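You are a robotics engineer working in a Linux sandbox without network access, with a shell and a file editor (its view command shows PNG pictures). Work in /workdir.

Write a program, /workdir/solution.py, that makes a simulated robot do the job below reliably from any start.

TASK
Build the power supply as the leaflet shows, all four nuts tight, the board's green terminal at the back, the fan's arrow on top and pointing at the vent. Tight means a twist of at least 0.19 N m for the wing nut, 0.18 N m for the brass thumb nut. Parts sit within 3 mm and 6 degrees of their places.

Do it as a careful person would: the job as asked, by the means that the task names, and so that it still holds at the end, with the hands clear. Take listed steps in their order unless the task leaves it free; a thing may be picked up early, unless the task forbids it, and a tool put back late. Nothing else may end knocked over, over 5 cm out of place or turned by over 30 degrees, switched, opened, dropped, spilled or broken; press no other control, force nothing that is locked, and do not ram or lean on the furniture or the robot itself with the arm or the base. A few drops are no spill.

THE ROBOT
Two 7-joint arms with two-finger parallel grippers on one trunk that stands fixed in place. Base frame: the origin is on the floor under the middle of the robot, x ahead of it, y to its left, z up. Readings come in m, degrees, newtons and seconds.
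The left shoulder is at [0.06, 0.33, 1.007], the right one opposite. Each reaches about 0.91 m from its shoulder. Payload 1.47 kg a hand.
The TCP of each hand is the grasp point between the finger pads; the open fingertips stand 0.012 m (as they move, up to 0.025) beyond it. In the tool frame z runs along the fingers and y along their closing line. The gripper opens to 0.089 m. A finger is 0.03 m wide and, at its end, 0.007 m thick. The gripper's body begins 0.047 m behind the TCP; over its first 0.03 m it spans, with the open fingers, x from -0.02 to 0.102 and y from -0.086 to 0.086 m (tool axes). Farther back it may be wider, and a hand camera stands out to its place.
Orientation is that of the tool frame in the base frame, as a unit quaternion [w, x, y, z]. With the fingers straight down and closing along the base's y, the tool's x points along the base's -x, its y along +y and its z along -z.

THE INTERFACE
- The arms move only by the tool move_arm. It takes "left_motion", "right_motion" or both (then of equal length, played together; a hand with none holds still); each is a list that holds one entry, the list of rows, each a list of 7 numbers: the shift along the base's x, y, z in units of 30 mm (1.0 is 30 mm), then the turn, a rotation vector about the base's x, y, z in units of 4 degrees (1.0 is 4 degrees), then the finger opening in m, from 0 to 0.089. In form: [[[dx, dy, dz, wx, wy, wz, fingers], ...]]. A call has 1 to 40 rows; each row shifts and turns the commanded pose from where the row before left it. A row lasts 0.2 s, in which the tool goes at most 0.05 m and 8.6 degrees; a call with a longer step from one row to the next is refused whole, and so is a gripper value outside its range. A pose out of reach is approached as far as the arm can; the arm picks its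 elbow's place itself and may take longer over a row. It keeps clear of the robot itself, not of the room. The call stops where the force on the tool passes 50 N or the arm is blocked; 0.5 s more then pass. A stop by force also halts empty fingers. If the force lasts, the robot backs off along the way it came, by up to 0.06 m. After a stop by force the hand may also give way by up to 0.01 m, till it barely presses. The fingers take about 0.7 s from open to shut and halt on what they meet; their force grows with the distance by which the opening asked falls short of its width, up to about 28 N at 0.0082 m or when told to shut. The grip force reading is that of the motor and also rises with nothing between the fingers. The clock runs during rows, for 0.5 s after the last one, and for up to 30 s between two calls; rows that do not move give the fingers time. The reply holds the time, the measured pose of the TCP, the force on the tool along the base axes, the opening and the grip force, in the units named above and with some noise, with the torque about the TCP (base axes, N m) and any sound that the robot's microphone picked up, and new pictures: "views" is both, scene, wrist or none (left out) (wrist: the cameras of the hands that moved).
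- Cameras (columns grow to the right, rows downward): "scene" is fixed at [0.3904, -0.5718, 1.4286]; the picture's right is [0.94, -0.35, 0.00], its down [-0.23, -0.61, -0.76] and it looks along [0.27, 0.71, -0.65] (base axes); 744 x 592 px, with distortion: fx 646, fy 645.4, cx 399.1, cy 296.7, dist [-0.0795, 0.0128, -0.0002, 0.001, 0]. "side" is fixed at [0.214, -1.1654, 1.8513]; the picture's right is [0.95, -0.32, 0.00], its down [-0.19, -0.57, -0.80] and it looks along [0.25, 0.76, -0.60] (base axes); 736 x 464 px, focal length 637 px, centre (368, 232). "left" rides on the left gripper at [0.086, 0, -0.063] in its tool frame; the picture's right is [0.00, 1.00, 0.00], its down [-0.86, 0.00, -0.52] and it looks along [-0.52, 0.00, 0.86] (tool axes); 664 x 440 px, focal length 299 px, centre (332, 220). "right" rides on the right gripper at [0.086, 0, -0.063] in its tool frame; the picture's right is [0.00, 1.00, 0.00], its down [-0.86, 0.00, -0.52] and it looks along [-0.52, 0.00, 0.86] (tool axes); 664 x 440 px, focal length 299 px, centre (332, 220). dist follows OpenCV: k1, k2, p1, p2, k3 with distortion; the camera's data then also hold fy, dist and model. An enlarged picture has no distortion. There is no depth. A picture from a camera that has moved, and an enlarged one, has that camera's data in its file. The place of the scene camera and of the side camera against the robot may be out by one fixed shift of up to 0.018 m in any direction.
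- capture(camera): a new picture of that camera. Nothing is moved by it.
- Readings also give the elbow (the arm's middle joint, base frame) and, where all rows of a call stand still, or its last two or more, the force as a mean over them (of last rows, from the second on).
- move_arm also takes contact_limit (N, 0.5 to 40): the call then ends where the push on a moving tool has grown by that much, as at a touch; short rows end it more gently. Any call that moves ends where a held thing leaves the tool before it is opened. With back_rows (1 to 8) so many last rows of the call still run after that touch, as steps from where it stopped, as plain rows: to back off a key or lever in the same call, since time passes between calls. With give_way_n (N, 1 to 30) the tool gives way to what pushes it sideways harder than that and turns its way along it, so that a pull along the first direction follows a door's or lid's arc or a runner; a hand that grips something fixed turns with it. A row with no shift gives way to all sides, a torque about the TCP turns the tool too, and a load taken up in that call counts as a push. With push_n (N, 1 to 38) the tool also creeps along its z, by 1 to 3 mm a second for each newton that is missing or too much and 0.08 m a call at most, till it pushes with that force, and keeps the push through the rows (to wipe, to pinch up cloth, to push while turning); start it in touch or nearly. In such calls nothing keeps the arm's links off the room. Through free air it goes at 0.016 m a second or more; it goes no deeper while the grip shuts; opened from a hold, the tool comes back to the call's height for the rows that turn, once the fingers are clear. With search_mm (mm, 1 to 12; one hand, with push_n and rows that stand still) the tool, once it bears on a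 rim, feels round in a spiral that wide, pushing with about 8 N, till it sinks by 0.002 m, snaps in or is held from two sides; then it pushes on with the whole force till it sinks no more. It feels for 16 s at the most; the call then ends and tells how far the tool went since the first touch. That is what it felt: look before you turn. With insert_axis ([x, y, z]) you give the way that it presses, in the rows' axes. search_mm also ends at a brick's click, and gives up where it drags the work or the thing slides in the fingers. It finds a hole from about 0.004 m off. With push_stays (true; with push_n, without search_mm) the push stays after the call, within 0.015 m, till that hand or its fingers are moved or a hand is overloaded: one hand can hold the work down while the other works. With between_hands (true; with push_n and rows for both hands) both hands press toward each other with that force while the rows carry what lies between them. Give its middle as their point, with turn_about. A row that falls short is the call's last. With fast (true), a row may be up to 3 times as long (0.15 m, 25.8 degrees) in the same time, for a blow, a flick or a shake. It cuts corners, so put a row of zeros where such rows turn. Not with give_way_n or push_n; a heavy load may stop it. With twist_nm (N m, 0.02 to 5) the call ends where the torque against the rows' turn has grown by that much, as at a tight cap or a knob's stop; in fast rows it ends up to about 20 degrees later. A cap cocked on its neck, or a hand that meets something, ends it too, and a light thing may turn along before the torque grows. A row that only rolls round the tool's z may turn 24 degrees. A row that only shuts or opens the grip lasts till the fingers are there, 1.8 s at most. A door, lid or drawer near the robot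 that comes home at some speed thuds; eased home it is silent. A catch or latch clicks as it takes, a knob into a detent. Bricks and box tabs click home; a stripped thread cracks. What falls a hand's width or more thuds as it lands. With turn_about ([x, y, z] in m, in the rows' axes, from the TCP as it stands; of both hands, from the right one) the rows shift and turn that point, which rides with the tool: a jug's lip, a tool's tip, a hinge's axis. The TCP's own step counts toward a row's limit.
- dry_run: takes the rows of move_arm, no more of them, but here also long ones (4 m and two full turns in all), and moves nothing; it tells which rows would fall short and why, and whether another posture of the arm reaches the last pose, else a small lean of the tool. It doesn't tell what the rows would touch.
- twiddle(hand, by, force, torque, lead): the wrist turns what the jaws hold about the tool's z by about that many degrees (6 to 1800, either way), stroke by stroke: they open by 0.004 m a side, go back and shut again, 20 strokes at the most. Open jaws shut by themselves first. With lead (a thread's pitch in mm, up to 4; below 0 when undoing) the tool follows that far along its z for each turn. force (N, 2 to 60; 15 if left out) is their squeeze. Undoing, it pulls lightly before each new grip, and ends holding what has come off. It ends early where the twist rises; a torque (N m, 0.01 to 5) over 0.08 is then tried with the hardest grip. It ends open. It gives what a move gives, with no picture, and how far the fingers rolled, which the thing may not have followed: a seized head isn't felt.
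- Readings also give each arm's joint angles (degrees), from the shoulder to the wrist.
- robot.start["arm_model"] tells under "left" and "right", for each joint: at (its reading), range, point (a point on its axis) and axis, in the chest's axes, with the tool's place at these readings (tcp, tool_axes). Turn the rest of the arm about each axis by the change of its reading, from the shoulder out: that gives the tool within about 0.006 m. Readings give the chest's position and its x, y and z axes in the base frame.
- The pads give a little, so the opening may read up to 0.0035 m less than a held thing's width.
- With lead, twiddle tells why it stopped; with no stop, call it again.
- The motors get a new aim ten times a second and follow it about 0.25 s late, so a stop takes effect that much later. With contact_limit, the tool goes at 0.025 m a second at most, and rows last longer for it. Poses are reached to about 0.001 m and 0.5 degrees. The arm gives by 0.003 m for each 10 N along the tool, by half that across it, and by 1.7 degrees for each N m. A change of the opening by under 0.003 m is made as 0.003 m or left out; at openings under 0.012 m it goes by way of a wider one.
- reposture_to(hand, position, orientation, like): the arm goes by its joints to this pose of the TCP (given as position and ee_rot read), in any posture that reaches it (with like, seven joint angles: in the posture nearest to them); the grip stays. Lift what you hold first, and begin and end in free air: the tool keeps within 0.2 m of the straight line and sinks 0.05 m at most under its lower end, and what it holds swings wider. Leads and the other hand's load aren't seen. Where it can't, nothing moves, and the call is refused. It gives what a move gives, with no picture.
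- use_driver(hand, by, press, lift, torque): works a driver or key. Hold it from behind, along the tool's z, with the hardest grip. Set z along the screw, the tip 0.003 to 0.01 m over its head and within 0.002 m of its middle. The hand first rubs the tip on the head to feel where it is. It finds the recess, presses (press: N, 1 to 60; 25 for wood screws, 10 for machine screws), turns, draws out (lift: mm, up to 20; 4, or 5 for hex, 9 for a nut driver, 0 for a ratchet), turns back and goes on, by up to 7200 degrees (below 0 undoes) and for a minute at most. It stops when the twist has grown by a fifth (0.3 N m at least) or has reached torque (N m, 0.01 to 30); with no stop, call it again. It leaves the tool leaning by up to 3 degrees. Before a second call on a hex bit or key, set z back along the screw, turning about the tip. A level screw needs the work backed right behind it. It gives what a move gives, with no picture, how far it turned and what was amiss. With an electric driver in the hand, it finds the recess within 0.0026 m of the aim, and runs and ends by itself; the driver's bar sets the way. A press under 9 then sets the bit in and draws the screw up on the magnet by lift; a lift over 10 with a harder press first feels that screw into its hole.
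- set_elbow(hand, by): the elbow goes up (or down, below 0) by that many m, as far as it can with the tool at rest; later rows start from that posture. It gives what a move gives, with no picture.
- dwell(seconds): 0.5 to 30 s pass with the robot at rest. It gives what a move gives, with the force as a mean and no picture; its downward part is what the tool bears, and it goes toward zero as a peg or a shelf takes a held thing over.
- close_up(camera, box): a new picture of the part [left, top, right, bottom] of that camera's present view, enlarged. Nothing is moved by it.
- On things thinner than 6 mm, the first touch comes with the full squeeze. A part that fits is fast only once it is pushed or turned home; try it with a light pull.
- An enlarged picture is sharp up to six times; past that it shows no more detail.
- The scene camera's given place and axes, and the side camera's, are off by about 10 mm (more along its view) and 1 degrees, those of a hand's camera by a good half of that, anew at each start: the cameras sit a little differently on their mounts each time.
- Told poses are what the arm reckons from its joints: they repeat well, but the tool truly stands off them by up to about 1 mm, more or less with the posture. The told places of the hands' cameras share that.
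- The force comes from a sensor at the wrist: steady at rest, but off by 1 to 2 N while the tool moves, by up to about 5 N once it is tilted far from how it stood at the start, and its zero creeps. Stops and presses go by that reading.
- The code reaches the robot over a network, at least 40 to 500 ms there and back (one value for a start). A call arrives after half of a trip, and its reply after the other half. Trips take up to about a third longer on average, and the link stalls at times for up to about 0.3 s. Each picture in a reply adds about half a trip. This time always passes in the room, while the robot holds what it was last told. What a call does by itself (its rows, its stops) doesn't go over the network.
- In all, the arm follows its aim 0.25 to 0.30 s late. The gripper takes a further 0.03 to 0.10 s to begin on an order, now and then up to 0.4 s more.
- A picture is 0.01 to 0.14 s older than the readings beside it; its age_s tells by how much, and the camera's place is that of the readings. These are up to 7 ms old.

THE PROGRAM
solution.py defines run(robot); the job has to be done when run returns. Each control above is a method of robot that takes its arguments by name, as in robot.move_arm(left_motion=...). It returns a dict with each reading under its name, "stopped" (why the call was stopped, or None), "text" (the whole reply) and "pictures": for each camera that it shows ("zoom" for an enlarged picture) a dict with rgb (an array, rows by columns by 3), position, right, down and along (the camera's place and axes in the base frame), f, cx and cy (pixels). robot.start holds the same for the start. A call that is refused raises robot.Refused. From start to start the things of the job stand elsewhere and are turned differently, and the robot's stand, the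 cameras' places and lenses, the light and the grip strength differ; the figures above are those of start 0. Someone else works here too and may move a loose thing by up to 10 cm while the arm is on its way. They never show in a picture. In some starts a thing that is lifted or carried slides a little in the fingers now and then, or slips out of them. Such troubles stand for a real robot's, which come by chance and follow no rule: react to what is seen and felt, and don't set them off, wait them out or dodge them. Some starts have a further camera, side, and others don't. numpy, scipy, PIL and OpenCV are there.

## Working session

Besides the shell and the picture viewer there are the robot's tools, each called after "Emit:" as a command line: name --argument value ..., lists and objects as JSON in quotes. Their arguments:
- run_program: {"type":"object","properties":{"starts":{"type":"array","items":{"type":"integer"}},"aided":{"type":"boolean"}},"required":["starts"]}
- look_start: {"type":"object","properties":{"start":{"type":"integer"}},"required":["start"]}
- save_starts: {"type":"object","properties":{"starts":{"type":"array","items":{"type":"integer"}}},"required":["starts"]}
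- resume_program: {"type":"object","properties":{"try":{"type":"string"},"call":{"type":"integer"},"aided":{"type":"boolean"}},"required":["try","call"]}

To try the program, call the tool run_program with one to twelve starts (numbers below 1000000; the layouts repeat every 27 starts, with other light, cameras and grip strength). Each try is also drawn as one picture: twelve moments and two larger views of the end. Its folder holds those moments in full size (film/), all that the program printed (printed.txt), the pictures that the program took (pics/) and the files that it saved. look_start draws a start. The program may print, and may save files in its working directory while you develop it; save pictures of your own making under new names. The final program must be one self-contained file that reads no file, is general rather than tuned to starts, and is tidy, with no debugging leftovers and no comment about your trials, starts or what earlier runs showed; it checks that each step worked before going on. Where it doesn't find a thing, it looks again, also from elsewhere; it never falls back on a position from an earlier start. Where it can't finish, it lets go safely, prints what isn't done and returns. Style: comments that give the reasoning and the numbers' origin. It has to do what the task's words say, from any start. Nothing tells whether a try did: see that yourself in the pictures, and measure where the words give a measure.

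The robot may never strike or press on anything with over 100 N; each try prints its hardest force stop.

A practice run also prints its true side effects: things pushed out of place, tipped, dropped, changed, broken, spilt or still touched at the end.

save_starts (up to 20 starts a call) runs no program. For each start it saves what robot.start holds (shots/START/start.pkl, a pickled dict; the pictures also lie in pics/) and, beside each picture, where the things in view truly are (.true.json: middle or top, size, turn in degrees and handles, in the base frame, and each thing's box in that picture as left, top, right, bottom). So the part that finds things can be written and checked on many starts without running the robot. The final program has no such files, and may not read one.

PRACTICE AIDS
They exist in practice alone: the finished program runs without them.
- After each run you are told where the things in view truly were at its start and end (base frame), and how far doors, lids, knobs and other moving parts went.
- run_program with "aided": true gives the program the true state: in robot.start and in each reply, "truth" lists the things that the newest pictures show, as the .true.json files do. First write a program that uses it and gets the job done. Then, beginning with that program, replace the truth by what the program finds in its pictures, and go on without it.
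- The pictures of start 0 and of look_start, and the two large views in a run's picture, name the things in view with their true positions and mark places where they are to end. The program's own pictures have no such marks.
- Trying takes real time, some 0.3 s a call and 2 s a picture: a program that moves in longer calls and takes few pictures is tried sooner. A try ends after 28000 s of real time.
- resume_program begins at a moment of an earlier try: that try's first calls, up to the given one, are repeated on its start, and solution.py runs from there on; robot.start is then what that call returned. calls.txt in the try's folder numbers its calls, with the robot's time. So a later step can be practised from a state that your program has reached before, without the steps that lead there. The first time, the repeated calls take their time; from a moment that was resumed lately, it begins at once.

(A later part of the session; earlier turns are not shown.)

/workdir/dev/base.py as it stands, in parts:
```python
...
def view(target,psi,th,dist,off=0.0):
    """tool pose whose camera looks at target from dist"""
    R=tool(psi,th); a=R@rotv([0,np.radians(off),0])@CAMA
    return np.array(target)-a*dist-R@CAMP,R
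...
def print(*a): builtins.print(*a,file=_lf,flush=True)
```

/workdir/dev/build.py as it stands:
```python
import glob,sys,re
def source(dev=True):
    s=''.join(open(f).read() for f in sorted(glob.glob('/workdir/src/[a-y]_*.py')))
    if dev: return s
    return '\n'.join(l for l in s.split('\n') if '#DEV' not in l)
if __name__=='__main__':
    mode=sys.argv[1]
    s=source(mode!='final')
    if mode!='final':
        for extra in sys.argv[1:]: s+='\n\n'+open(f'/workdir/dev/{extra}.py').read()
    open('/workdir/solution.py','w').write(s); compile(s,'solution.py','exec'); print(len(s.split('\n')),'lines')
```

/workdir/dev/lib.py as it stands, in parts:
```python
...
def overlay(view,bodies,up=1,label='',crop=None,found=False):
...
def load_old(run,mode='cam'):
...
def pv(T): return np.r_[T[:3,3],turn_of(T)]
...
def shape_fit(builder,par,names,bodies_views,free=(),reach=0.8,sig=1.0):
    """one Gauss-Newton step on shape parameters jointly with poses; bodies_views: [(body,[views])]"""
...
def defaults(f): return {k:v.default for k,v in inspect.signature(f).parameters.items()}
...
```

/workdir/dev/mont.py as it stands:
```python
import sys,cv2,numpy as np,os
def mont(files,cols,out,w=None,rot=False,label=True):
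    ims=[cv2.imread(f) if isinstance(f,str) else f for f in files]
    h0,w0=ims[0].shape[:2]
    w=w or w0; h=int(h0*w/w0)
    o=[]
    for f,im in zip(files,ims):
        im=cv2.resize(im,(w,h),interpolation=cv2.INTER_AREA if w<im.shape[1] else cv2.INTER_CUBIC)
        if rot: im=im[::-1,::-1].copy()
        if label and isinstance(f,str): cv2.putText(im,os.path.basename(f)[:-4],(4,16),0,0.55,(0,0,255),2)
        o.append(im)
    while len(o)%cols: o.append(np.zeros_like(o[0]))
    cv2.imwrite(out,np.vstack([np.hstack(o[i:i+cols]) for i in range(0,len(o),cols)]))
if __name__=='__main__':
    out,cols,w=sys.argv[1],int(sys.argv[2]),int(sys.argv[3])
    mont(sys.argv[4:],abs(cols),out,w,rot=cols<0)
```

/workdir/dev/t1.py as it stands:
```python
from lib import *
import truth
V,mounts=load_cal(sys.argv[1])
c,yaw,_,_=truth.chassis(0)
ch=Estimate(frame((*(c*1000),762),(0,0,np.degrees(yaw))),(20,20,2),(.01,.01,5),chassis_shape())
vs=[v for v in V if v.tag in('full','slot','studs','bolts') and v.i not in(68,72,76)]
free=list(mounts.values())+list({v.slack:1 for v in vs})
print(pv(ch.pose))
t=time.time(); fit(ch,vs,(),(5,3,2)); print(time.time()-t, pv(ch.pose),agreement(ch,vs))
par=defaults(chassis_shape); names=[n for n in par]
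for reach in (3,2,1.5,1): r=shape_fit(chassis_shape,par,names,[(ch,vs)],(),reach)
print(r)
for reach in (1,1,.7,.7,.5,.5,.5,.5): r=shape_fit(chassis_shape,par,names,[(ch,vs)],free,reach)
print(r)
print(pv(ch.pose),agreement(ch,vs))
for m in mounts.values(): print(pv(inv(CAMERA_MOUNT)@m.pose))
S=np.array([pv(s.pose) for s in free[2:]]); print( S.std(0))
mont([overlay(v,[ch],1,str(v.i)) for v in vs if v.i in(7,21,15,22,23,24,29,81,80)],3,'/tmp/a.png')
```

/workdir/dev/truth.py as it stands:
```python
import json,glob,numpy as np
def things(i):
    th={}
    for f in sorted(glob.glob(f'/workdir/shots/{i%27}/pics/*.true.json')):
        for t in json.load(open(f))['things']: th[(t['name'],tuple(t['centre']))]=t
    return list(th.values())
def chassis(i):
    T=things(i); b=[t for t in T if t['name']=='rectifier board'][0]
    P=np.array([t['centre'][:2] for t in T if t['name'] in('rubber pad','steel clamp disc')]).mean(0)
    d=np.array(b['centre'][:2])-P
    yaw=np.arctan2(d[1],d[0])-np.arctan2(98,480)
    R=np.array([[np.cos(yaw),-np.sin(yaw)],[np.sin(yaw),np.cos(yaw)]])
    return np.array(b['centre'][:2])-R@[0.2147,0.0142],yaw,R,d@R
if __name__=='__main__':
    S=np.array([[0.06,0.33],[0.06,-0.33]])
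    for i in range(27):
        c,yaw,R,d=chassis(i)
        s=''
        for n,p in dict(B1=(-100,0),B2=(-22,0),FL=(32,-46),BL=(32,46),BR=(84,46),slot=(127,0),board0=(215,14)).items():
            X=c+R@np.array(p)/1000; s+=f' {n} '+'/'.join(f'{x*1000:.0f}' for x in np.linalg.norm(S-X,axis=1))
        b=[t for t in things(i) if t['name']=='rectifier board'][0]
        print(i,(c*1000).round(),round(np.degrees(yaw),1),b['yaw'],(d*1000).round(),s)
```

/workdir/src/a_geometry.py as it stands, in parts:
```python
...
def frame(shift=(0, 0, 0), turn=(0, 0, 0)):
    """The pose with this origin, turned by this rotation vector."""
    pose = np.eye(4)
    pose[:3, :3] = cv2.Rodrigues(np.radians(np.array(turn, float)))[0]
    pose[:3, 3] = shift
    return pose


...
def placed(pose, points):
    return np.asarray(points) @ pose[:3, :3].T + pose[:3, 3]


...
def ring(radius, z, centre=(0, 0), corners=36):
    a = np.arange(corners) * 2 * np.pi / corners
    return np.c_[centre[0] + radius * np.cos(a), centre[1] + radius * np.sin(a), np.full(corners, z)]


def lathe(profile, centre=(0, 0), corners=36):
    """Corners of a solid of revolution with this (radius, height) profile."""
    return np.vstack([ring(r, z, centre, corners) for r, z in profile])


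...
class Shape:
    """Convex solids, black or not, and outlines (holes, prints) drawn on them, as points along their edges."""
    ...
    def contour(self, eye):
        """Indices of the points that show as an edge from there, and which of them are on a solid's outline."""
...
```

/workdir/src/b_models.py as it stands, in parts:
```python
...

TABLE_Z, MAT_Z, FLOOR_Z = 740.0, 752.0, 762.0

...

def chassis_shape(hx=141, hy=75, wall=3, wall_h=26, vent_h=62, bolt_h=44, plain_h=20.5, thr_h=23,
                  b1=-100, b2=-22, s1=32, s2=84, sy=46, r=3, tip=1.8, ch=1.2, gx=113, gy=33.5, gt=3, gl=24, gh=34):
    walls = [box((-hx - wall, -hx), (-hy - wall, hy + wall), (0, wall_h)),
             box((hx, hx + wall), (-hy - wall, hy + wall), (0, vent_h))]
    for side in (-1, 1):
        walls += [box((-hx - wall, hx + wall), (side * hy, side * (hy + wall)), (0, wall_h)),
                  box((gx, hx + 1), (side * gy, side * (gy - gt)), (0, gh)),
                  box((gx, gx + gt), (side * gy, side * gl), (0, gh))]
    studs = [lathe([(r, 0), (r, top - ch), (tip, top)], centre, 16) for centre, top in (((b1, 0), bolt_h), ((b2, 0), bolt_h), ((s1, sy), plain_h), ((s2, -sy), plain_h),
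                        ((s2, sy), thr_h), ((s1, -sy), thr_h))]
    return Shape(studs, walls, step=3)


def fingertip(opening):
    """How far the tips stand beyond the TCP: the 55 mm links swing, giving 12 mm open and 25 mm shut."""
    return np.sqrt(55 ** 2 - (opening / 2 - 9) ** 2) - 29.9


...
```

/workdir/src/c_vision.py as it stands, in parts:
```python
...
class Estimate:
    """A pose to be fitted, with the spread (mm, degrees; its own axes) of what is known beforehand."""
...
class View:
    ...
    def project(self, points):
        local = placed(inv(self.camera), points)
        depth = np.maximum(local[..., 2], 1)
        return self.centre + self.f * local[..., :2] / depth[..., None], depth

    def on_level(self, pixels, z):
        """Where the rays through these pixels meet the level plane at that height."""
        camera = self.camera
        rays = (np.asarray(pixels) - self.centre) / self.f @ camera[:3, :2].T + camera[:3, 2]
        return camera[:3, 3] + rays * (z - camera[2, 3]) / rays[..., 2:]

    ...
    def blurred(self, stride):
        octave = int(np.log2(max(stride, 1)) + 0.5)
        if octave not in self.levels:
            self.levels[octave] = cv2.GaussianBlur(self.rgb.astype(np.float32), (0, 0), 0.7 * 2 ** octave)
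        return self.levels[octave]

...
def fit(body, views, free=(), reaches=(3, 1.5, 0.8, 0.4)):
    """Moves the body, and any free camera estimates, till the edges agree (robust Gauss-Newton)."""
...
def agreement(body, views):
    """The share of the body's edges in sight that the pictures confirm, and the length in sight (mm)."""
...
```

View /tmp/a.png

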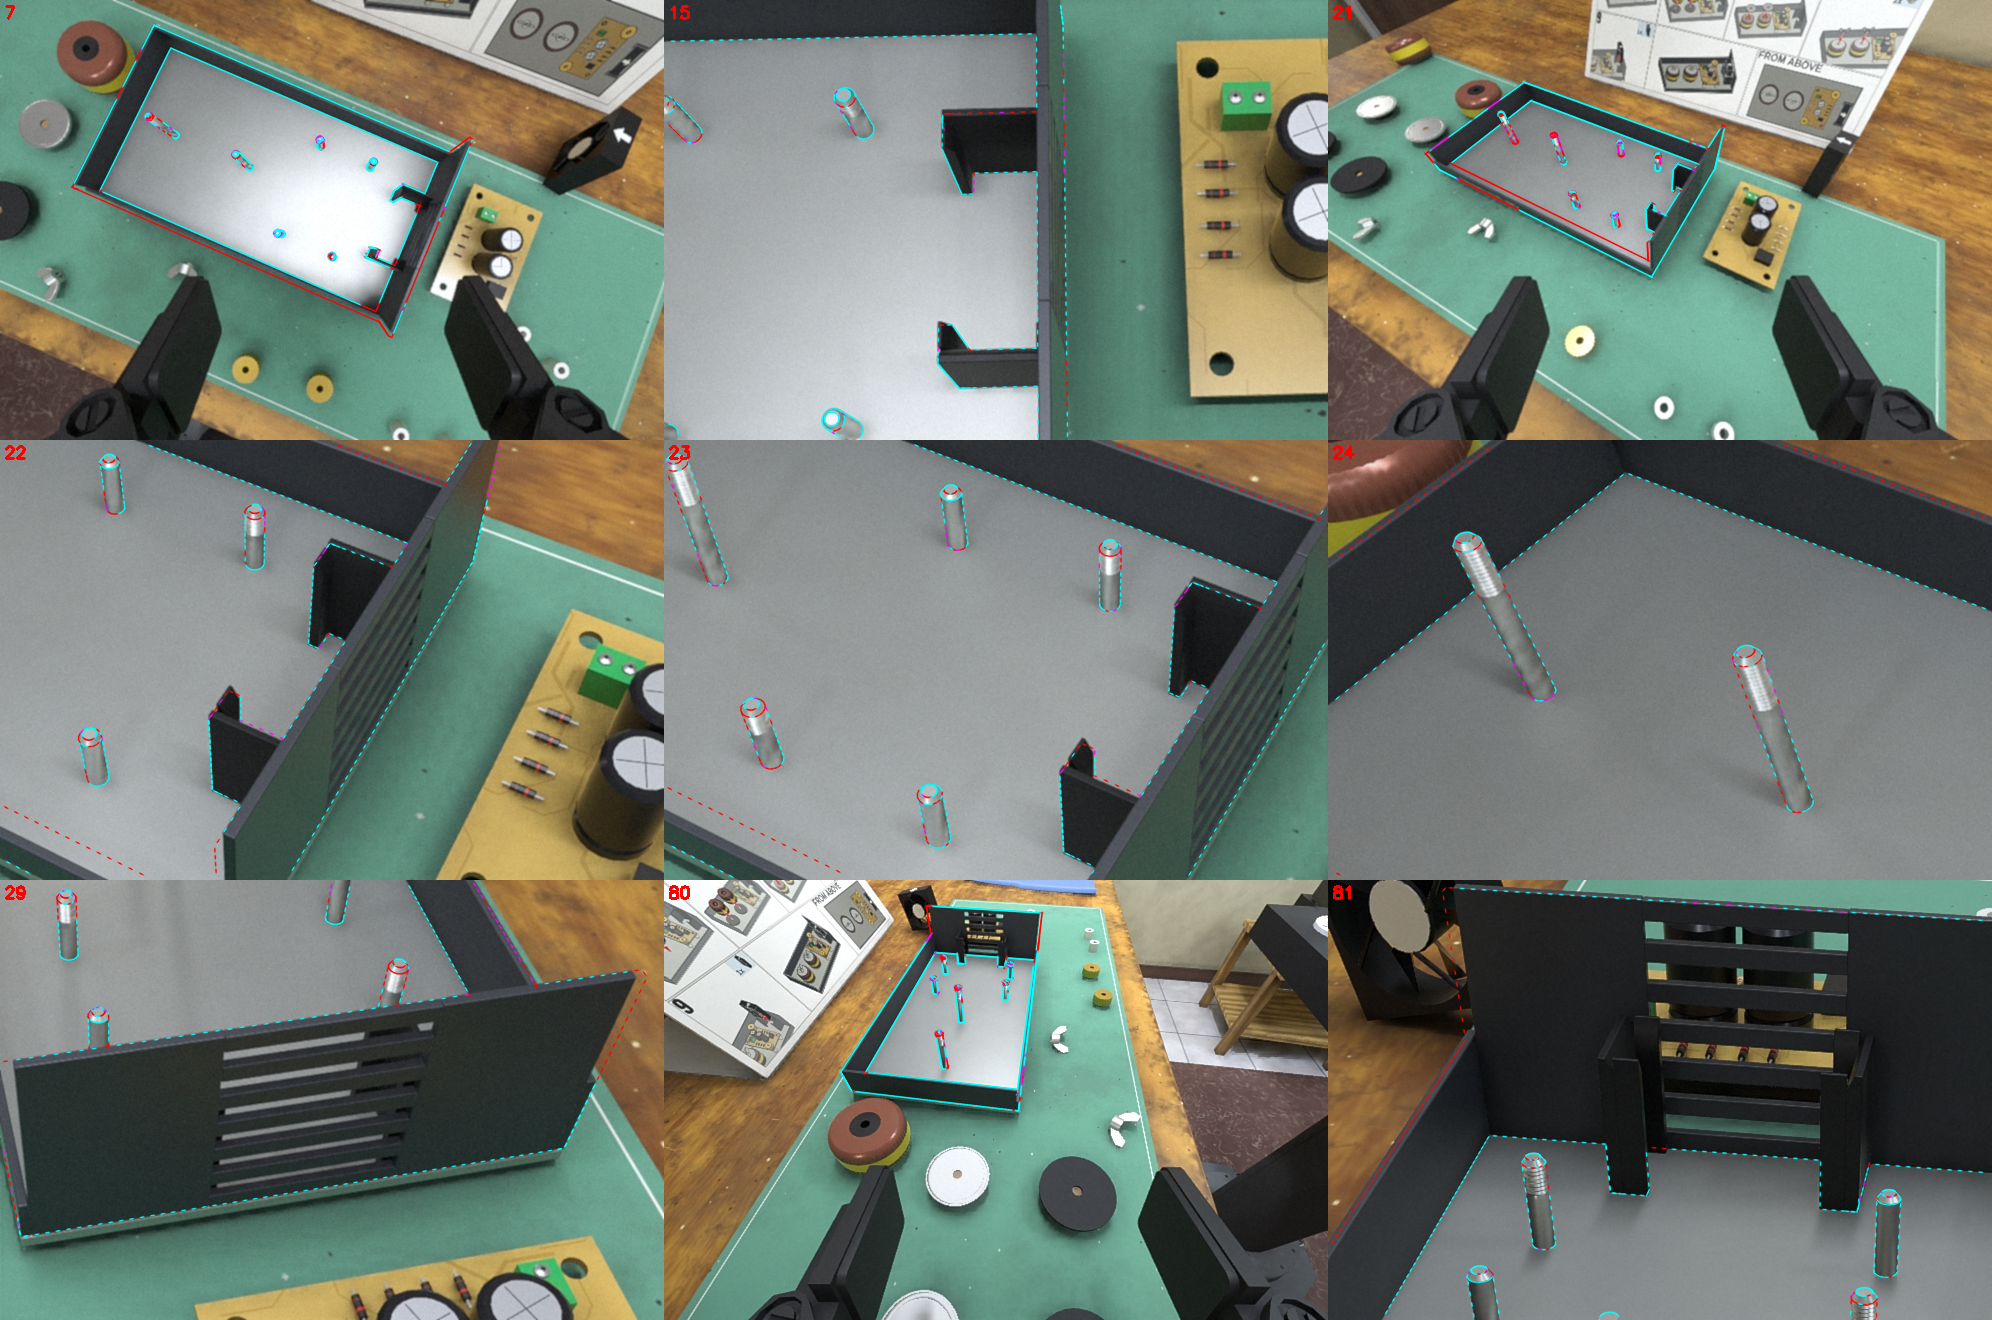

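```bash
cd /workdir/src; python - <<'E'
s=open('b_models.py').read()
i=s.index('def chassis_shape'); j=s.index('def fingertip')
s=s[:i]+'''def chassis_shape(hx=142, hy=77, wall=3, front_h=18, back_h=27, left_h=26, vent_h=63.5, vy=77, bolt_h=44, plain_h=21, thr_h=23.3,
                  b1=-100, b2=-22, s1=32, s2=84, sy=46, r=3, tip=1.9, ch=1.4, gx=114, gy=34.6, gt=3.5, gl=24.4, gh=34, ramp=1.5, rh=30, wx=3, hx2=142):
    walls = [box((-hx2 - wx, -hx2), (-hy - 1, hy + 1), (0, left_h)),
             box((hx, hx + wx), (-vy, vy), (0, vent_h))]
    for side, height in ((-1, front_h), (1, back_h)):
        walls += [box((-hx2 - wx, hx + wx), (side * hy, side * (hy + wall)), (0, height)),
                  np.vstack([box((gx, hx + 1), (side * gy, side * (gy - gt)), (0, rh)), box((gx, hx + 1), (side * gy, side * (gy - ramp)), (gh,))]),
                  np.vstack([box((gx, gx + gt), (side * gy, side * gl), (0, rh)), box((gx, gx + ramp), (side * gy, side * gl), (gh,))])]
    studs = [lathe([(r, 0), (r, top - ch), (tip, top)], centre, 16) for centre, top in (((b1, 0), bolt_h), ((b2, 0), bolt_h), ((s1, sy), plain_h), ((s2, -sy), plain_h),
                        ((s2, sy), thr_h), ((s1, -sy), thr_h))]
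    return Shape(studs, walls, step=3)


'''+s[j:]
open('b_models.py','w').write(s)
E
cd ../dev; sed -i 's/^for reach in (3,2,1.5,1): r=shape_fit(chassis_shape,par,names,\[(ch,vs)\],(),reach)/for reach in (3,3,2,2,1.5,1): r=shape_fit(chassis_shape,par,names,[(ch,vs)],(),reach)/; s/(1,1,.7,.7,.5,.5,.5,.5)/(1.5,1.5,1,1,.7,.7,.5,.5,.5,.5,.5,.5)/' t1.py; echo "pickle.dump((ch.pose,{h:m.pose for h,m in mounts.items()},{v.i:v.slack.pose for v in V}),open('cal2.pkl','wb'))" >> t1.py; python t1.py tcp
```

```text
[710.42  68.08 762.     0.     0.   -88.03]
2.0580551624298096 [710.5   68.14 762.57   0.08   0.05 -88.19] (np.float64(0.6755054248579158), np.float64(40641.15472142114))
hx=142.06? hy=77.28 wall=2.99 front_h=12.90 back_h=26.64 left_h=26.15 vent_h=63.35 vy=76.92 bolt_h=44.29 plain_h=20.85 thr_h=23.39 b1=-99.95? b2=-21.84? s1=32.15? s2=84.12? sy=46.09 r=2.88 tip=1.89 ch=1.68 gx=113.99? gy=34.83 gt=3.75 gl=24.45 gh=35.47 ramp=1.49 rh=31.47 wx=2.78 hx2=142.52?
hx=142.00? hy=77.13 wall=2.83 front_h=12.98 back_h=27.23 left_h=26.25 vent_h=63.41 vy=76.79 bolt_h=44.06 plain_h=20.87 thr_h=23.29 b1=-99.98? b2=-22.01? s1=32.00? s2=83.95? sy=45.99 r=3.03 tip=1.90 ch=1.40 gx=114.06? gy=34.83 gt=3.89 gl=24.25 gh=35.50 ramp=1.64 rh=32.08 wx=2.79 hx2=142.04?
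[710.33  68.5  761.04   0.     0.   -88.17] (np.float64(0.8167518059157598), np.float64(40665.3567814215))
[-9.29  0.63 -0.79  0.11 -0.08 -0.29]
[-2.22  2.76 -5.31  0.01  0.6  -0.11]
[0.28 0.46 0.31 0.07 0.07 0.06]
```

View /tmp/a.png

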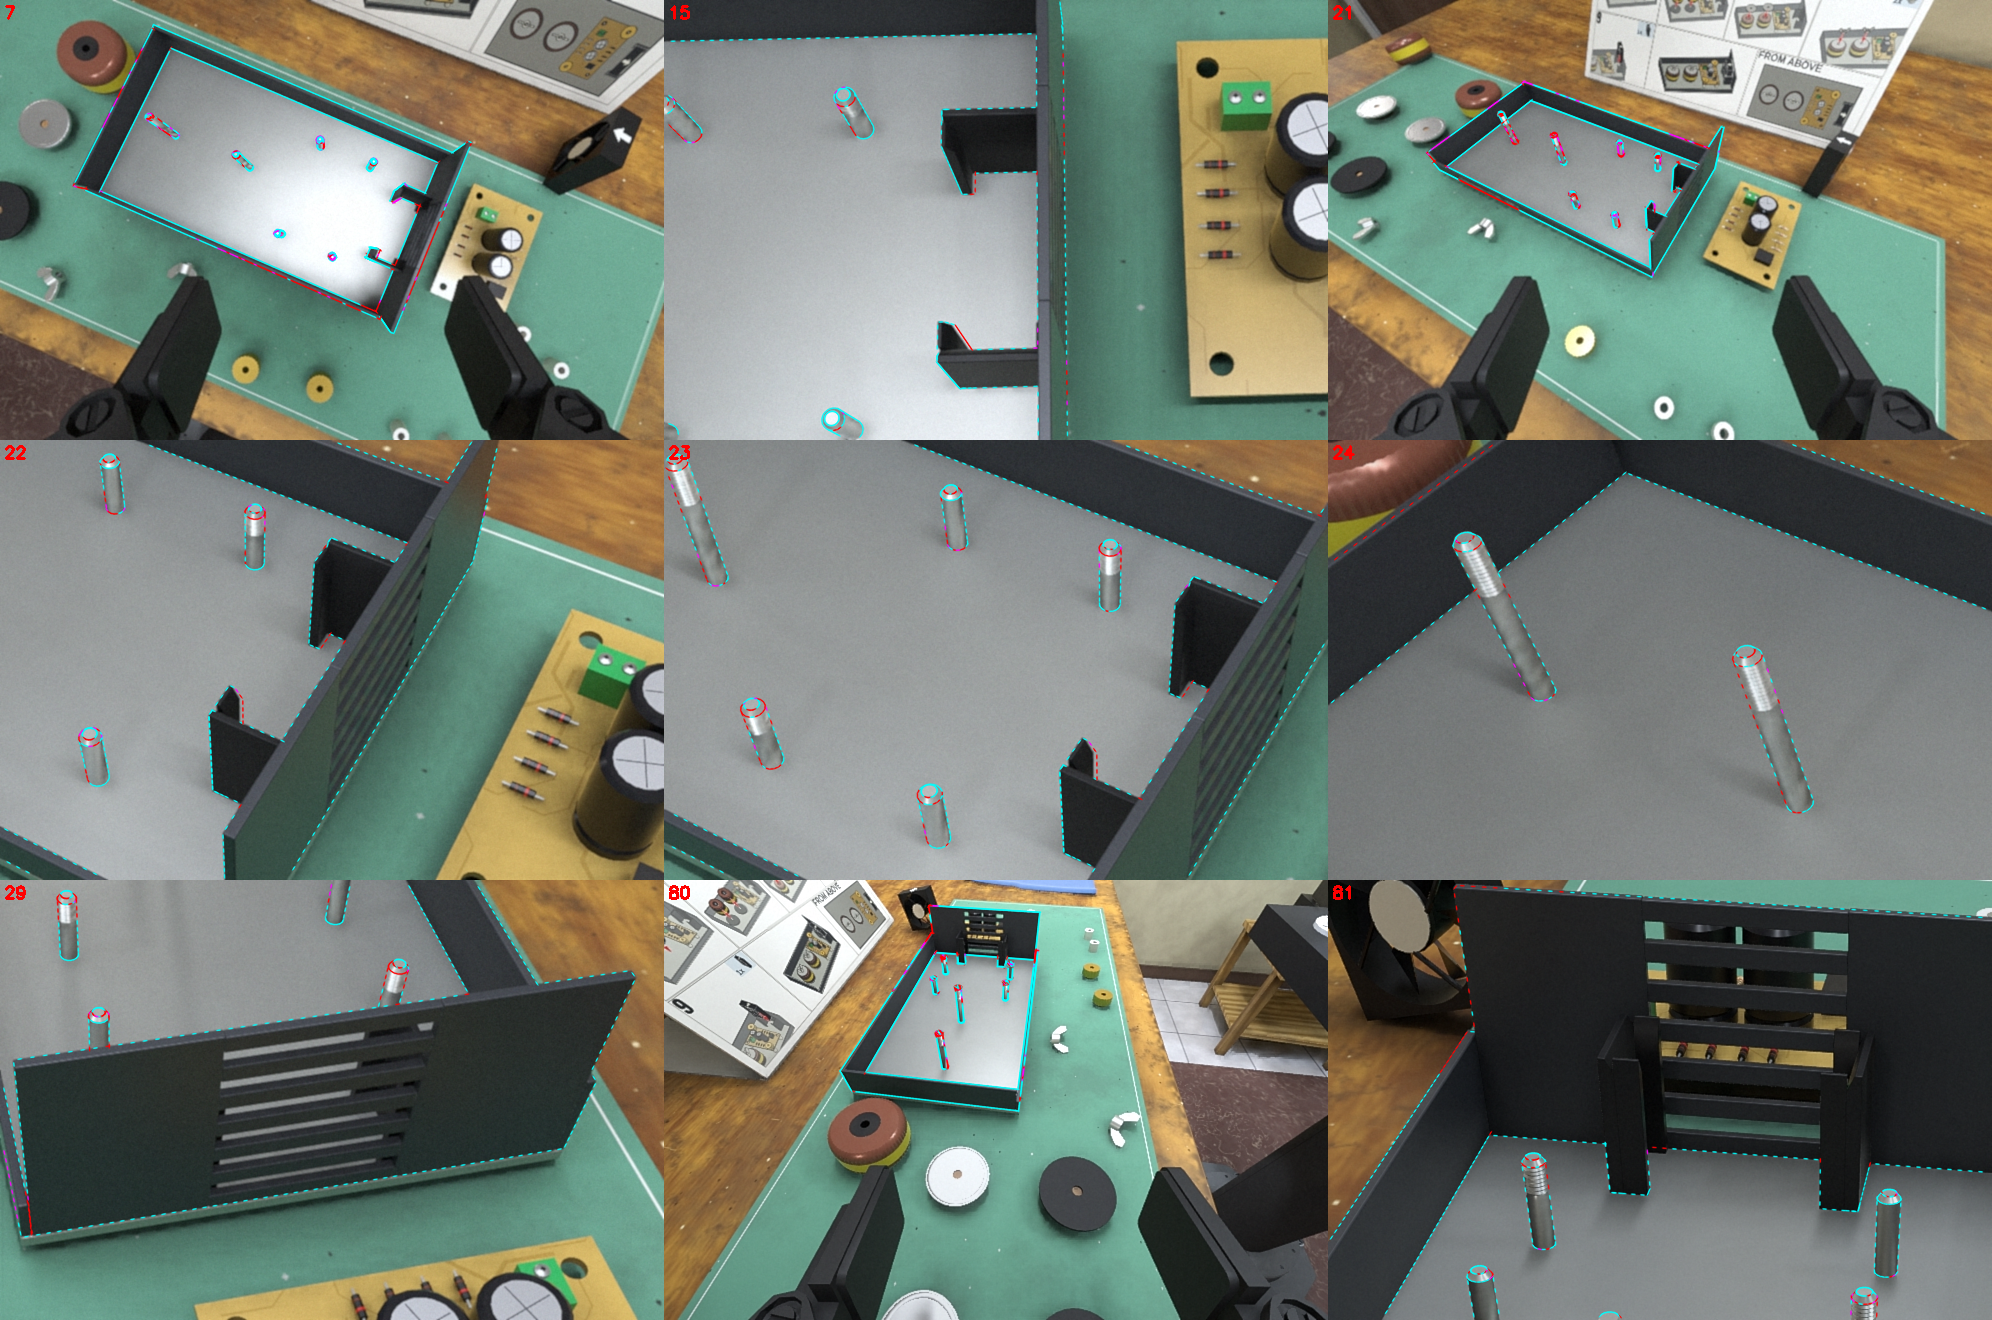

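```bash
cd /workdir/src; python - <<'E'
s=open('b_models.py').read()
s=s.replace('front_h=18, back_h=27','front_h=13, back_h=26').replace('gt=3.5, gl=24.4, gh=34, ramp=1.5, rh=30,','gt=3.9, lt=3, gl=24.3, gh=35.5, ramp=1.6, lr=1, rh=32,').replace('box((gx, gx + gt), (side * gy, side * gl), (0, rh)), box((gx, gx + ramp)','box((gx, gx + lt), (side * gy, side * gl), (0, rh)), box((gx, gx + lr)').replace('gy=34.6','gy=34.8').replace('752.0, 762.0','752.0, 761.0')
s+='''

def spacer_shape(r=7, h=14, hole=3.5):
    return Shape([lathe([(r, 0), (r, h)])], outlines=[(ring(hole, h, corners=20), Z), (ring(hole, 0, corners=20), -Z)])


def thumb_shape(r=11.7, h=14, hole=3, cr=8, ch=4):
    return Shape([lathe([(r, ch), (r, h)]), lathe([(cr, 0), (cr, ch + 1)], corners=24)],
                 outlines=[(ring(hole, h, corners=20), Z), (ring(hole, 0, corners=20), -Z)])


def wing_shape(r=7, h=8, hole=3, t=1.75, x0=5, z0=2, x1=15, z1=7, x2=18, z2=13, x3=17, z3=18, x4=11, z4=16, x5=5, z5=8):
    profile = [(x0, z0), (x1, z1), (x2, z2), (x3, z3), (x4, z4), (x5, z5)]
    wings = [np.array([(side * x, y, z) for x, z in profile for y in (-t, t)]) for side in (-1, 1)]
    return Shape([lathe([(r, 0), (r, h)], corners=24), *wings],
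                 outlines=[(ring(hole, h, corners=20), Z), (ring(hole, 0, corners=20), -Z)], step=1)


def pad_shape(r=28, h=3, hole=3.5):
    return Shape(black=[lathe([(r, 0), (r, h)], corners=60)], outlines=[(ring(hole, h, corners=20), Z), (ring(hole, 0, corners=20), -Z)], step=3)


def disc_shape(r=24, h=2, hole=3.5):
    return Shape([lathe([(r, 0), (r, h)], corners=60)], outlines=[(ring(hole, h, corners=20), Z), (ring(hole, 0, corners=20), -Z)], step=3)


def transformer_shape(r=30, h=32, hole=3.5, core=12, c=7, band=8):
    shoulder = [(r - c + c * np.sin(a), c - c * np.cos(a)) for a in np.radians([0, 30, 60, 90])]
    body = lathe(shoulder + [(x, h - z) for x, z in shoulder], corners=48)
    marks = [(ring(q, z, corners=24), n) for q in (hole, core) for z, n in ((0, -Z), (h, Z))]
    return Shape([body], outlines=marks, step=4)


def board_shape(hx=35, hy=55, t=2, hole=3.5, cx=2, cy=11, cr=9, ch=30, lid=6.5, tx0=-21, tx1=-9, ty0=29, ty1=39, th=12,
                bx0=10, bx1=24, by0=-37, by1=-25, bh=7):
    holes = [(ring(hole, t, (x, y), 20), Z) for x in (-26, 26) for y in (-46, 46)]
    lids = [(ring(lid, ch, (cx, y), 24), Z) for y in (-cy, cy)]
    return Shape([box((-hx, hx), (-hy, hy), (0, t)), box((tx0, tx1), (ty0, ty1), (t, th))],
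                 [lathe([(cr, t), (cr, ch)], (cx, y), 24) for y in (-cy, cy)] + [box((bx0, bx1), (by0, by1), (t, bh))],
                 holes + lids, step=3)


def fan_shape(hx=10, hy=30, h=60, label=11, tip=8, tail=-8, neck=0, barb=6, stem=2.5, lx=10):
    arrow = np.array([(tip, 0), (neck, barb), (neck, stem), (tail, stem), (tail, -stem), (neck, -stem), (neck, -barb)])
    return Shape(black=[box((-hx, hx), (-hy, hy), (0, h))],
                 outlines=[(np.c_[arrow, np.full(7, h)], Z), (np.roll(ring(label, lx, (0, h / 2)), 1, axis=1), X)], step=2)
'''
open('b_models.py','w').write(s)
E
cd ../dev; python t1.py tcp; cat > t2.py <<'E'
from lib import *
V,mounts=load_old('006_start0','tcp'); CH,M,S=pickle.load(open('cal2.pkl','rb'))
for h in M: mounts[h].pose=M[h]
for v in V: v.slack.pose=S[v.i]; v.slack.prior=S[v.i].copy(); v.slack.spread=v.slack.spread*.5
def sel(*tags): return [v for v in V if v.tag in tags and v.i not in range(68,80)]
def up(x,y,z,yaw=0): return frame((x,y,z),(0,0,yaw))
def lying(x,y,z,yaw,roll,h): return frame((x,y,z),(0,0,yaw))@frame(turn=(0,90,0))@frame(turn=(0,0,90+roll))@frame((0,0,-h/2))
flat=((3,3,.5),(.01,.01,10))
J={'spacer':(spacer_shape,[(up(676,-206,752),flat,sel('sp')),(up(662,-250,752),flat,sel('sp')),(up(548,-141,752),flat,sel('sp'))]),
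 'thumb':(thumb_shape,[(up(542,10,752),flat,sel('thumb')),(up(555,-58,752),flat,sel('thumb'))]),
 'pad':(pad_shape,[(up(574,279,763),flat,sel('pad')),(up(571,379,763),flat,sel('pad'))]),
 'disc':(disc_shape,[(up(664,282,763),flat,sel('disc')),(up(661,382,763),flat,sel('disc'))]),
 'tr':(transformer_shape,[(up(741,262,752),flat,sel('tr'))]),
 'board':(board_shape,[(up(732,-146,764,-88),flat,sel('board'))])}
ims=[]
for k in sys.argv[1:]:
    f,items=J[k]; par=defaults(f); B=[]
    for T,sp,vs in items:
        b=Estimate(T,*sp,f(**par)); vs=[v for v in vs if len(v.contour(b.shape,T).points)>20]
        if vs: fit(b,vs,(),(3,2,1)); B.append((b,vs))
    free=list({v.slack:1 for b,vs in B for v in vs})
    for reach in (3,3,2,2,1.5,1.5,1,1,.7,.5,.5): r=shape_fit(f,par,list(par),B,free,reach)
    print(k,r,[(pv(b.pose)[:3],round(agreement(b,vs)[0],2)) for b,vs in B])
    o=[overlay(v,[b],1,f'{k} {v.i}',1.15) for b,vs in B for v in vs]; n=5 if k in('board','thumb') else 3 if k=='tr' else 2
    ims+=[o[int(i)] for i in np.linspace(0,len(o)-1,n)]
mont(ims,5,'/tmp/a.png')
E
python t2.py spacer thumb pad disc tr board
```

```text
[710.42  68.08 762.     0.     0.   -88.03]
2.197448492050171 [710.49  68.11 762.54   0.11   0.03 -88.21] (np.float64(0.7161506054119755), np.float64(40688.95340083831))
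hx=142.04? hy=77.27 wall=3.00 front_h=12.90 back_h=26.08 left_h=26.14 vent_h=63.37 vy=76.92 bolt_h=44.28 plain_h=20.86 thr_h=23.40 b1=-99.97? b2=-21.86? s1=32.14? s2=84.11? sy=46.09 r=2.88 tip=1.89 ch=1.66 gx=114.07? gy=34.92 gt=3.97 lt=2.87 gl=24.25 gh=35.40 ramp=1.69 lr=0.78 rh=31.23 wx=2.78 hx2=142.53?
hx=142.03? hy=77.11 wall=3.01 front_h=12.75 back_h=26.79 left_h=26.19 vent_h=63.32 vy=76.79 bolt_h=44.02 plain_h=20.82 thr_h=23.23 b1=-100.04? b2=-22.02? s1=32.01? s2=83.97? sy=46.00 r=3.03 tip=1.90 ch=1.40 gx=114.11? gy=34.87 gt=3.97 lt=2.90 gl=24.17 gh=35.38 ramp=1.80 lr=0.68 rh=31.52 wx=2.80 hx2=142.07?
[710.44  68.45 761.25  -0.     0.01 -88.18] (np.float64(0.8235397844473913), np.float64(40587.43048543913))
[-9.3   0.76 -0.77  0.15 -0.1  -0.3 ]
[-2.08  2.76 -5.49  0.02  0.59 -0.1 ]
[0.24 0.47 0.35 0.09 0.08 0.06]
spacer r=7.07 h=14.00 hole=3.44 [(array([ 677.28, -205.74,  752.55]), np.float64(0.82)), (array([ 662.69, -250.3 ,  752.48]), np.float64(0.78))]
thumb r=11.82 h=14.78? hole=3.21 cr=3.97? ch=4.79? [(array([542.23,  10.07, 751.99]), np.float64(0.79)), (array([555.41, -57.54, 752.13]), np.float64(0.75))]
pad r=27.98 h=3.40 hole=3.77 [(array([573.63, 279.35, 762.63]), np.float64(0.73))]
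disc r=23.99 h=2.28 hole=3.76 [(array([663.73, 282.04, 763.16]), np.float64(0.86))]
tr r=29.93 h=32.20 hole=3.72 core=12.03 c=6.46 band=8.00? [(array([741.39, 262.5 , 752.4 ]), np.float64(0.72))]
board hx=35.13 hy=55.16 t=0.05 hole=3.49 cx=-0.01 cy=11.98 cr=10.73 ch=29.65 lid=7.99 tx0=-23.02 tx1=-9.02 ty0=29.99 ty1=34.98 th=12.05 bx0=9.05 bx1=24.98 by0=-35.90 by1=-24.00 bh=7.01 [(array([ 732.29, -145.9 ,  767.07]), np.float64(0.84))]
```

View /tmp/a.png

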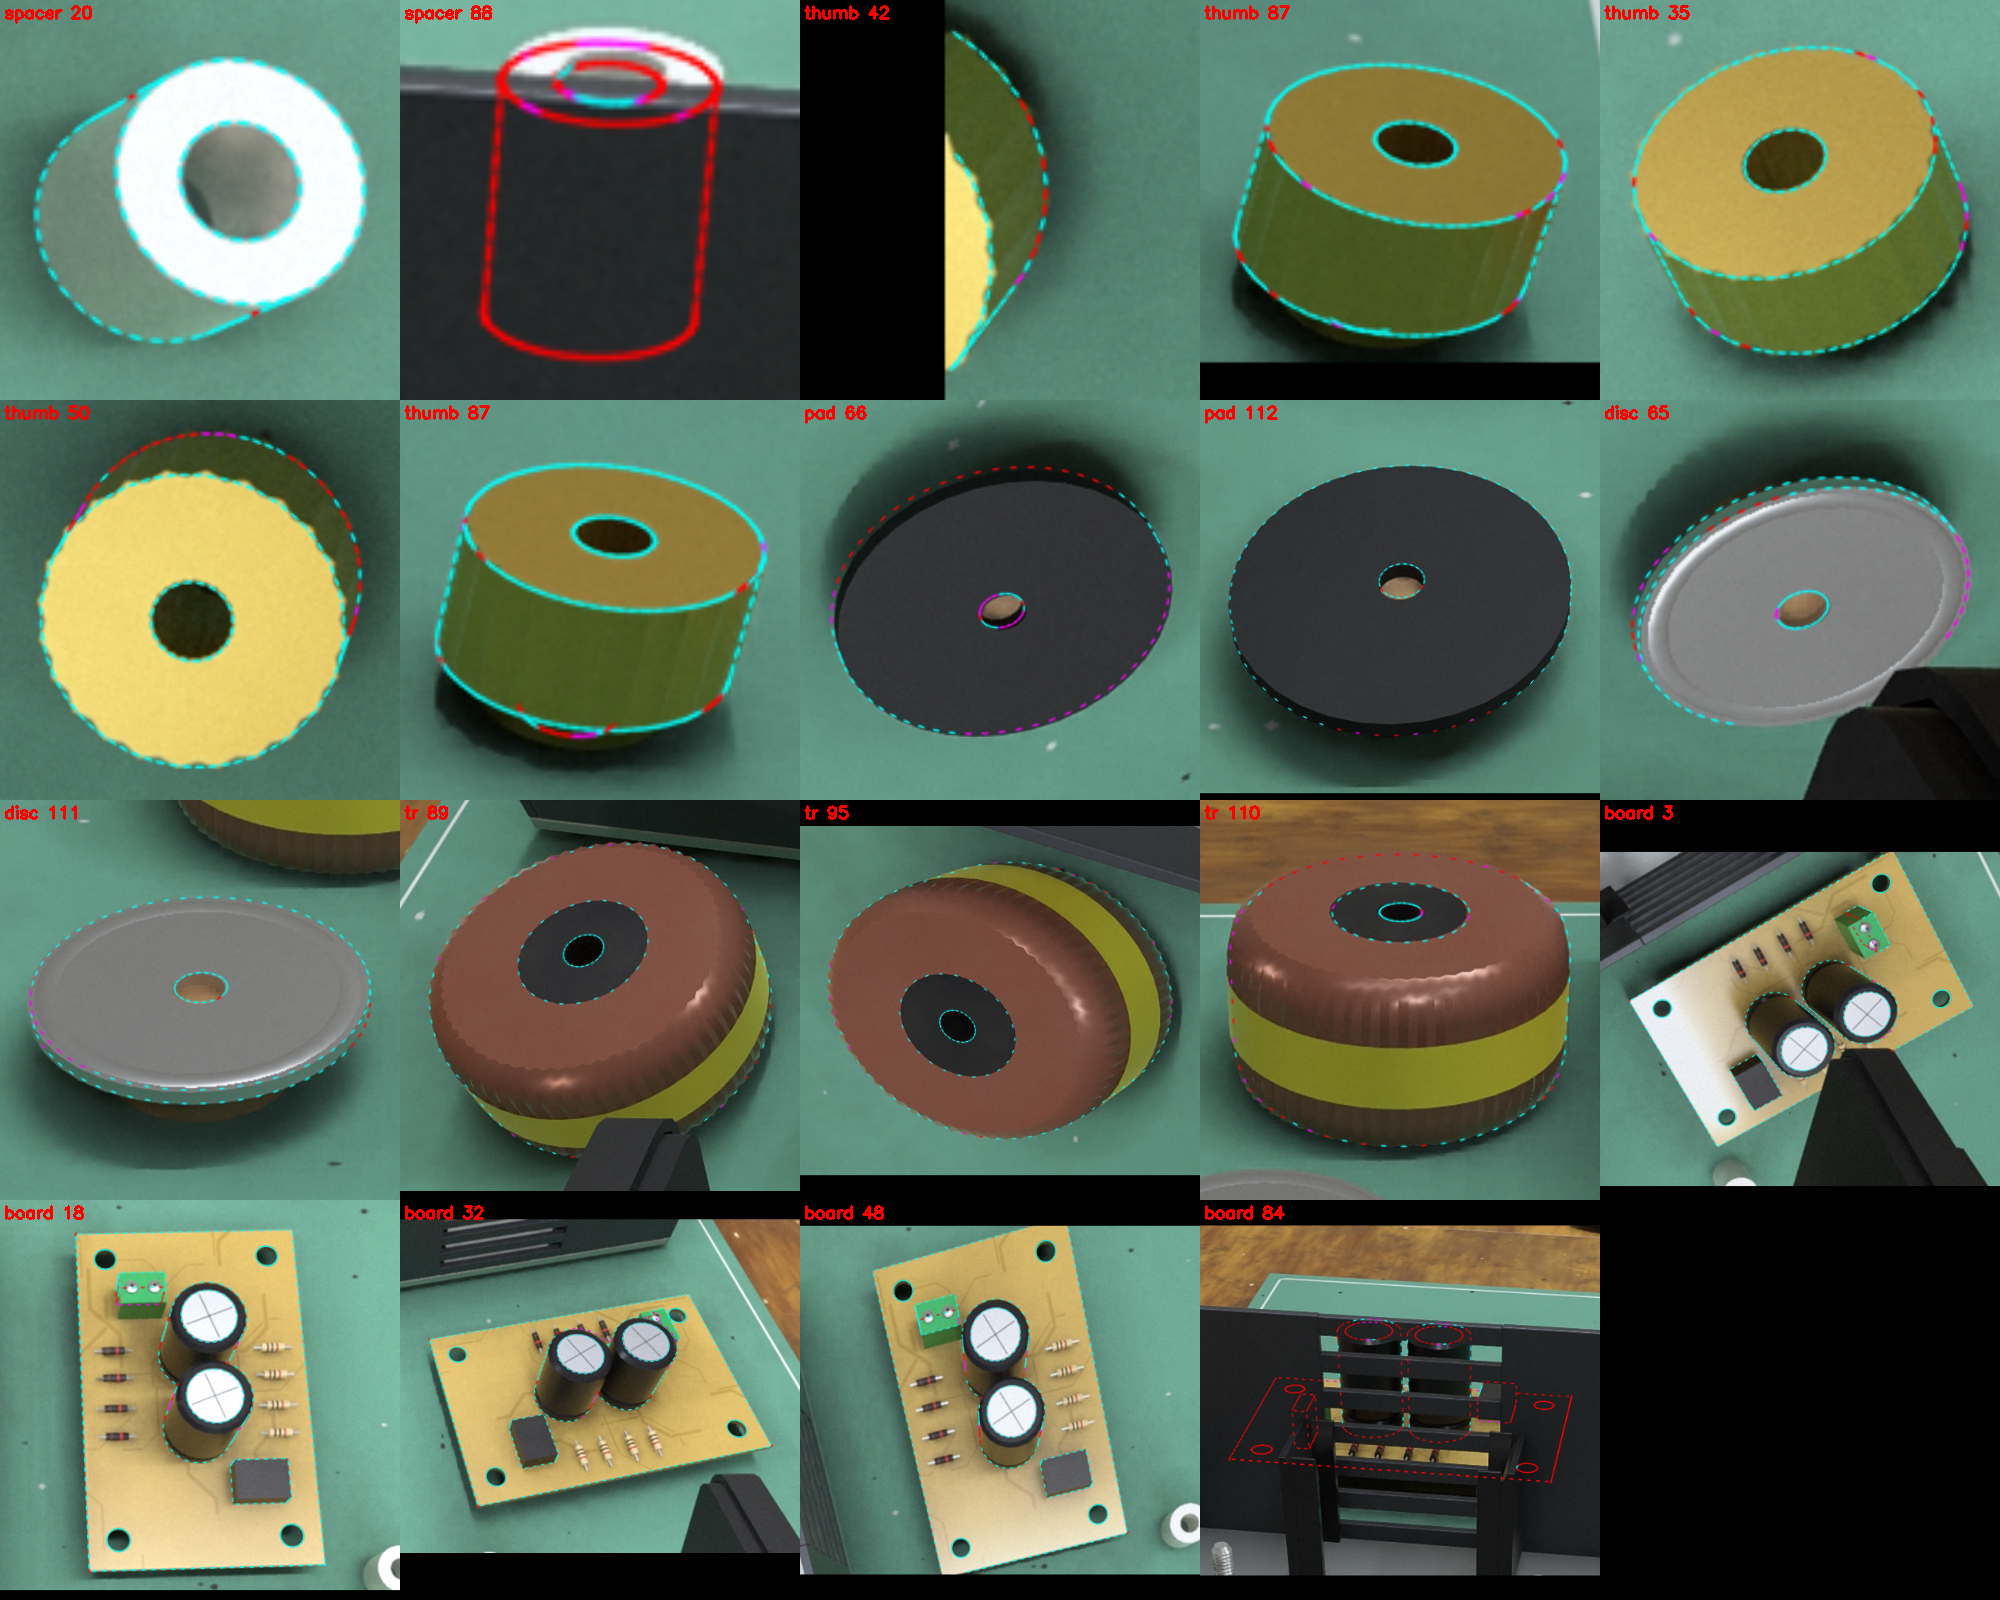

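```bash
cd /workdir/src; cat >> c_vision.py <<'E'


def slide(shape, poses, view, span):
    """Slides each pose level by up to span, to where the picture's edges run most like its own; best first."""
    middle = placed(poses[0], shape.middle)
    pixel, depth = view.project(middle)
    # Coarse cells forgive the few degrees between one trial pose and the next.
    cell = max(1.0, min(shape.radius / 12, 4) * view.f / depth)
    scope, body = (int(1.3 * size * view.f / depth / cell) + 2 for size in (span, shape.radius))
    half = scope + body
    warp = np.c_[np.eye(2) * cell, pixel - half * cell]
    small = cv2.warpAffine(view.blurred(cell), warp, (2 * half + 1,) * 2, borderMode=cv2.BORDER_REPLICATE,
                           flags=cv2.INTER_LINEAR | cv2.WARP_INVERSE_MAP)
    slope = (cv2.Sobel(small, -1, 1, 0) + 1j * cv2.Sobel(small, -1, 0, 1)) / 4
    # Squaring a gradient drops its sign; edges across the model's then count against it, so clutter scores nothing.
    field = (slope ** 2).sum(-1)
    field *= np.clip((np.sqrt(abs(field)) - 5) / 25, 0, 1) / (abs(field) + 1e-6)
    field = np.dstack([field.real, field.imag]).astype(np.float32)
    distance = norm(np.mgrid[-scope:scope + 1, -scope:scope + 1], axis=0) / scope
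    results = []
    for pose in poses:
        edge = view.contour(shape, pose)
        if len(edge.points) < 10:
            continue
        own = placed(pose, shape.middle)
        cells = np.clip(np.round((edge.pixels - view.project(own)[0]) / cell).astype(int) + body, 0, 2 * body)
        runs = (edge.normals @ (1, 1j)) ** 2 * edge.weights / edge.weights.sum()
        template = np.zeros((2 * body + 1, 2 * body + 1, 2), np.float32)
        np.add.at(template, (cells[:, 1], cells[:, 0]), np.c_[runs.real, runs.imag])
        score = cv2.matchTemplate(field, template, cv2.TM_CCORR) - (distance > 1)
        _, best, _, where = cv2.minMaxLoc(score)
        moved = view.on_level(pixel + (np.array(where) - scope) * cell, own[2])
        results.append((best, frame(moved - own) @ pose))
    return sorted(results, key=lambda result: -result[0])
E
cd ../dev; cat > t3.py <<'E'
exec(open('t2.py').read().split("J={")[0])
ims=[]
f=wing_shape; par=defaults(f); sh=f(**par); B=[]
for (x,y),vs in (((593,101),sel('wing')),((534,210),sel('wing2'))):
    poses=[lying(x,y,759,yaw,roll,18) for yaw in range(0,360,15) for roll in(-17,17)]
    vs=[v for v in vs if len(v.contour(sh,poses[0]).points)>100]
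    t=time.time(); R=slide(sh,poses,vs[0],8); print(time.time()-t,[round(r[0],2) for r in R[:8]]); C=[]
    for s,T in R[:8]:
        b=Estimate(T,3,15,sh); fit(b,vs,(),(3,2,1)); C.append((agreement(b,vs)[0],b))
    print([round(c[0],2) for c in C]); B.append((max(C,key=lambda c:c[0])[1],vs))
free=list({v.slack:1 for b,vs in B for v in vs})
for reach in (2,2,1.5,1.5,1,1,.7,.7,.5,.5): r=shape_fit(f,par,list(par),B,free,reach,.5)
print(r,[(placed(b.pose,(0,0,9)),b.pose[2,:3],round(agreement(b,vs)[0],2)) for b,vs in B])
o=[overlay(v,[b],1,f'{v.i}',1.15) for b,vs in B for v in vs]; ims+=[o[int(i)] for i in np.linspace(0,len(o)-1,10)]
f=fan_shape; par=defaults(f); sh=f(**par); vs=sel('fan')
poses=[frame((852,-191,777),(0,0,yaw))@frame(turn=(t,0,0))@frame((0,0,-30)) for yaw in range(0,360,15) for t in(-14,0,14)]
R=slide(sh,poses,vs[0],8); C=[]
for s,T in R[:8]:
    b=Estimate(T,3,15,sh); fit(b,vs,(),(5,3,2,1)); C.append((agreement(b,vs)[0],b))
print([round(c[0],2) for c in C]); B=[(max(C,key=lambda c:c[0])[1],vs)]
free=list({v.slack:1 for b,vs in B for v in vs})
for reach in (3,3,2,2,1.5,1.5,1,1,.7,.7,.5,.5): r=shape_fit(f,par,list(par),B,free,reach,.5)
print(r,[(placed(b.pose,(0,0,30)),b.pose[2,:3],round(agreement(b,vs)[0],2)) for b,vs in B])
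o=[overlay(v,[b],1,f'{v.i}',1.15) for b,vs in B for v in vs]; ims+=[o[int(i)] for i in np.linspace(0,len(o)-1,5)]
mont(ims,5,'/tmp/a.png')
E
python t3.py
```

```text
0.12012743949890137 [0.54, 0.5, 0.46, 0.42, 0.41, 0.4, 0.39, 0.36]
[np.float64(0.61), np.float64(0.31), np.float64(0.58), np.float64(0.28), np.float64(0.18), np.float64(0.2), np.float64(0.48), np.float64(0.13)]
0.11121273040771484 [0.56, 0.4, 0.39, 0.38, 0.36, 0.35, 0.33, 0.33]
[np.float64(0.6), np.float64(0.15), np.float64(0.59), np.float64(0.17), np.float64(0.17), np.float64(0.17), np.float64(0.16), np.float64(0.11)]
r=7.05 h=8.11 hole=3.38 t=1.46 x0=5.28? z0=1.43? x1=11.89 z1=5.19 x2=17.74 z2=12.11 x3=16.83 z3=17.75 x4=11.01 z4=17.80 x5=5.14? z5=7.71? [(array([593.73, 101.36, 759.29]), array([0.28, 0.96, 0.  ]), np.float64(0.78)), (array([534.62, 210.09, 759.07]), array([ 0.28,  0.96, -0.02]), np.float64(0.77))]
[np.float64(0.65), np.float64(0.66), np.float64(0.66), np.float64(0.65), np.float64(0.66), np.float64(0.66), np.float64(0.66), np.float64(0.65)]
hx=9.90 hy=30.01 h=62.10 label=11.37? tip=8.19 tail=-7.14 neck=0.84 barb=8.47 stem=3.22 lx=9.41? [(array([ 852.44, -190.29,  775.62]), array([-0.06,  0.24,  0.97]), np.float64(0.71))]
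```

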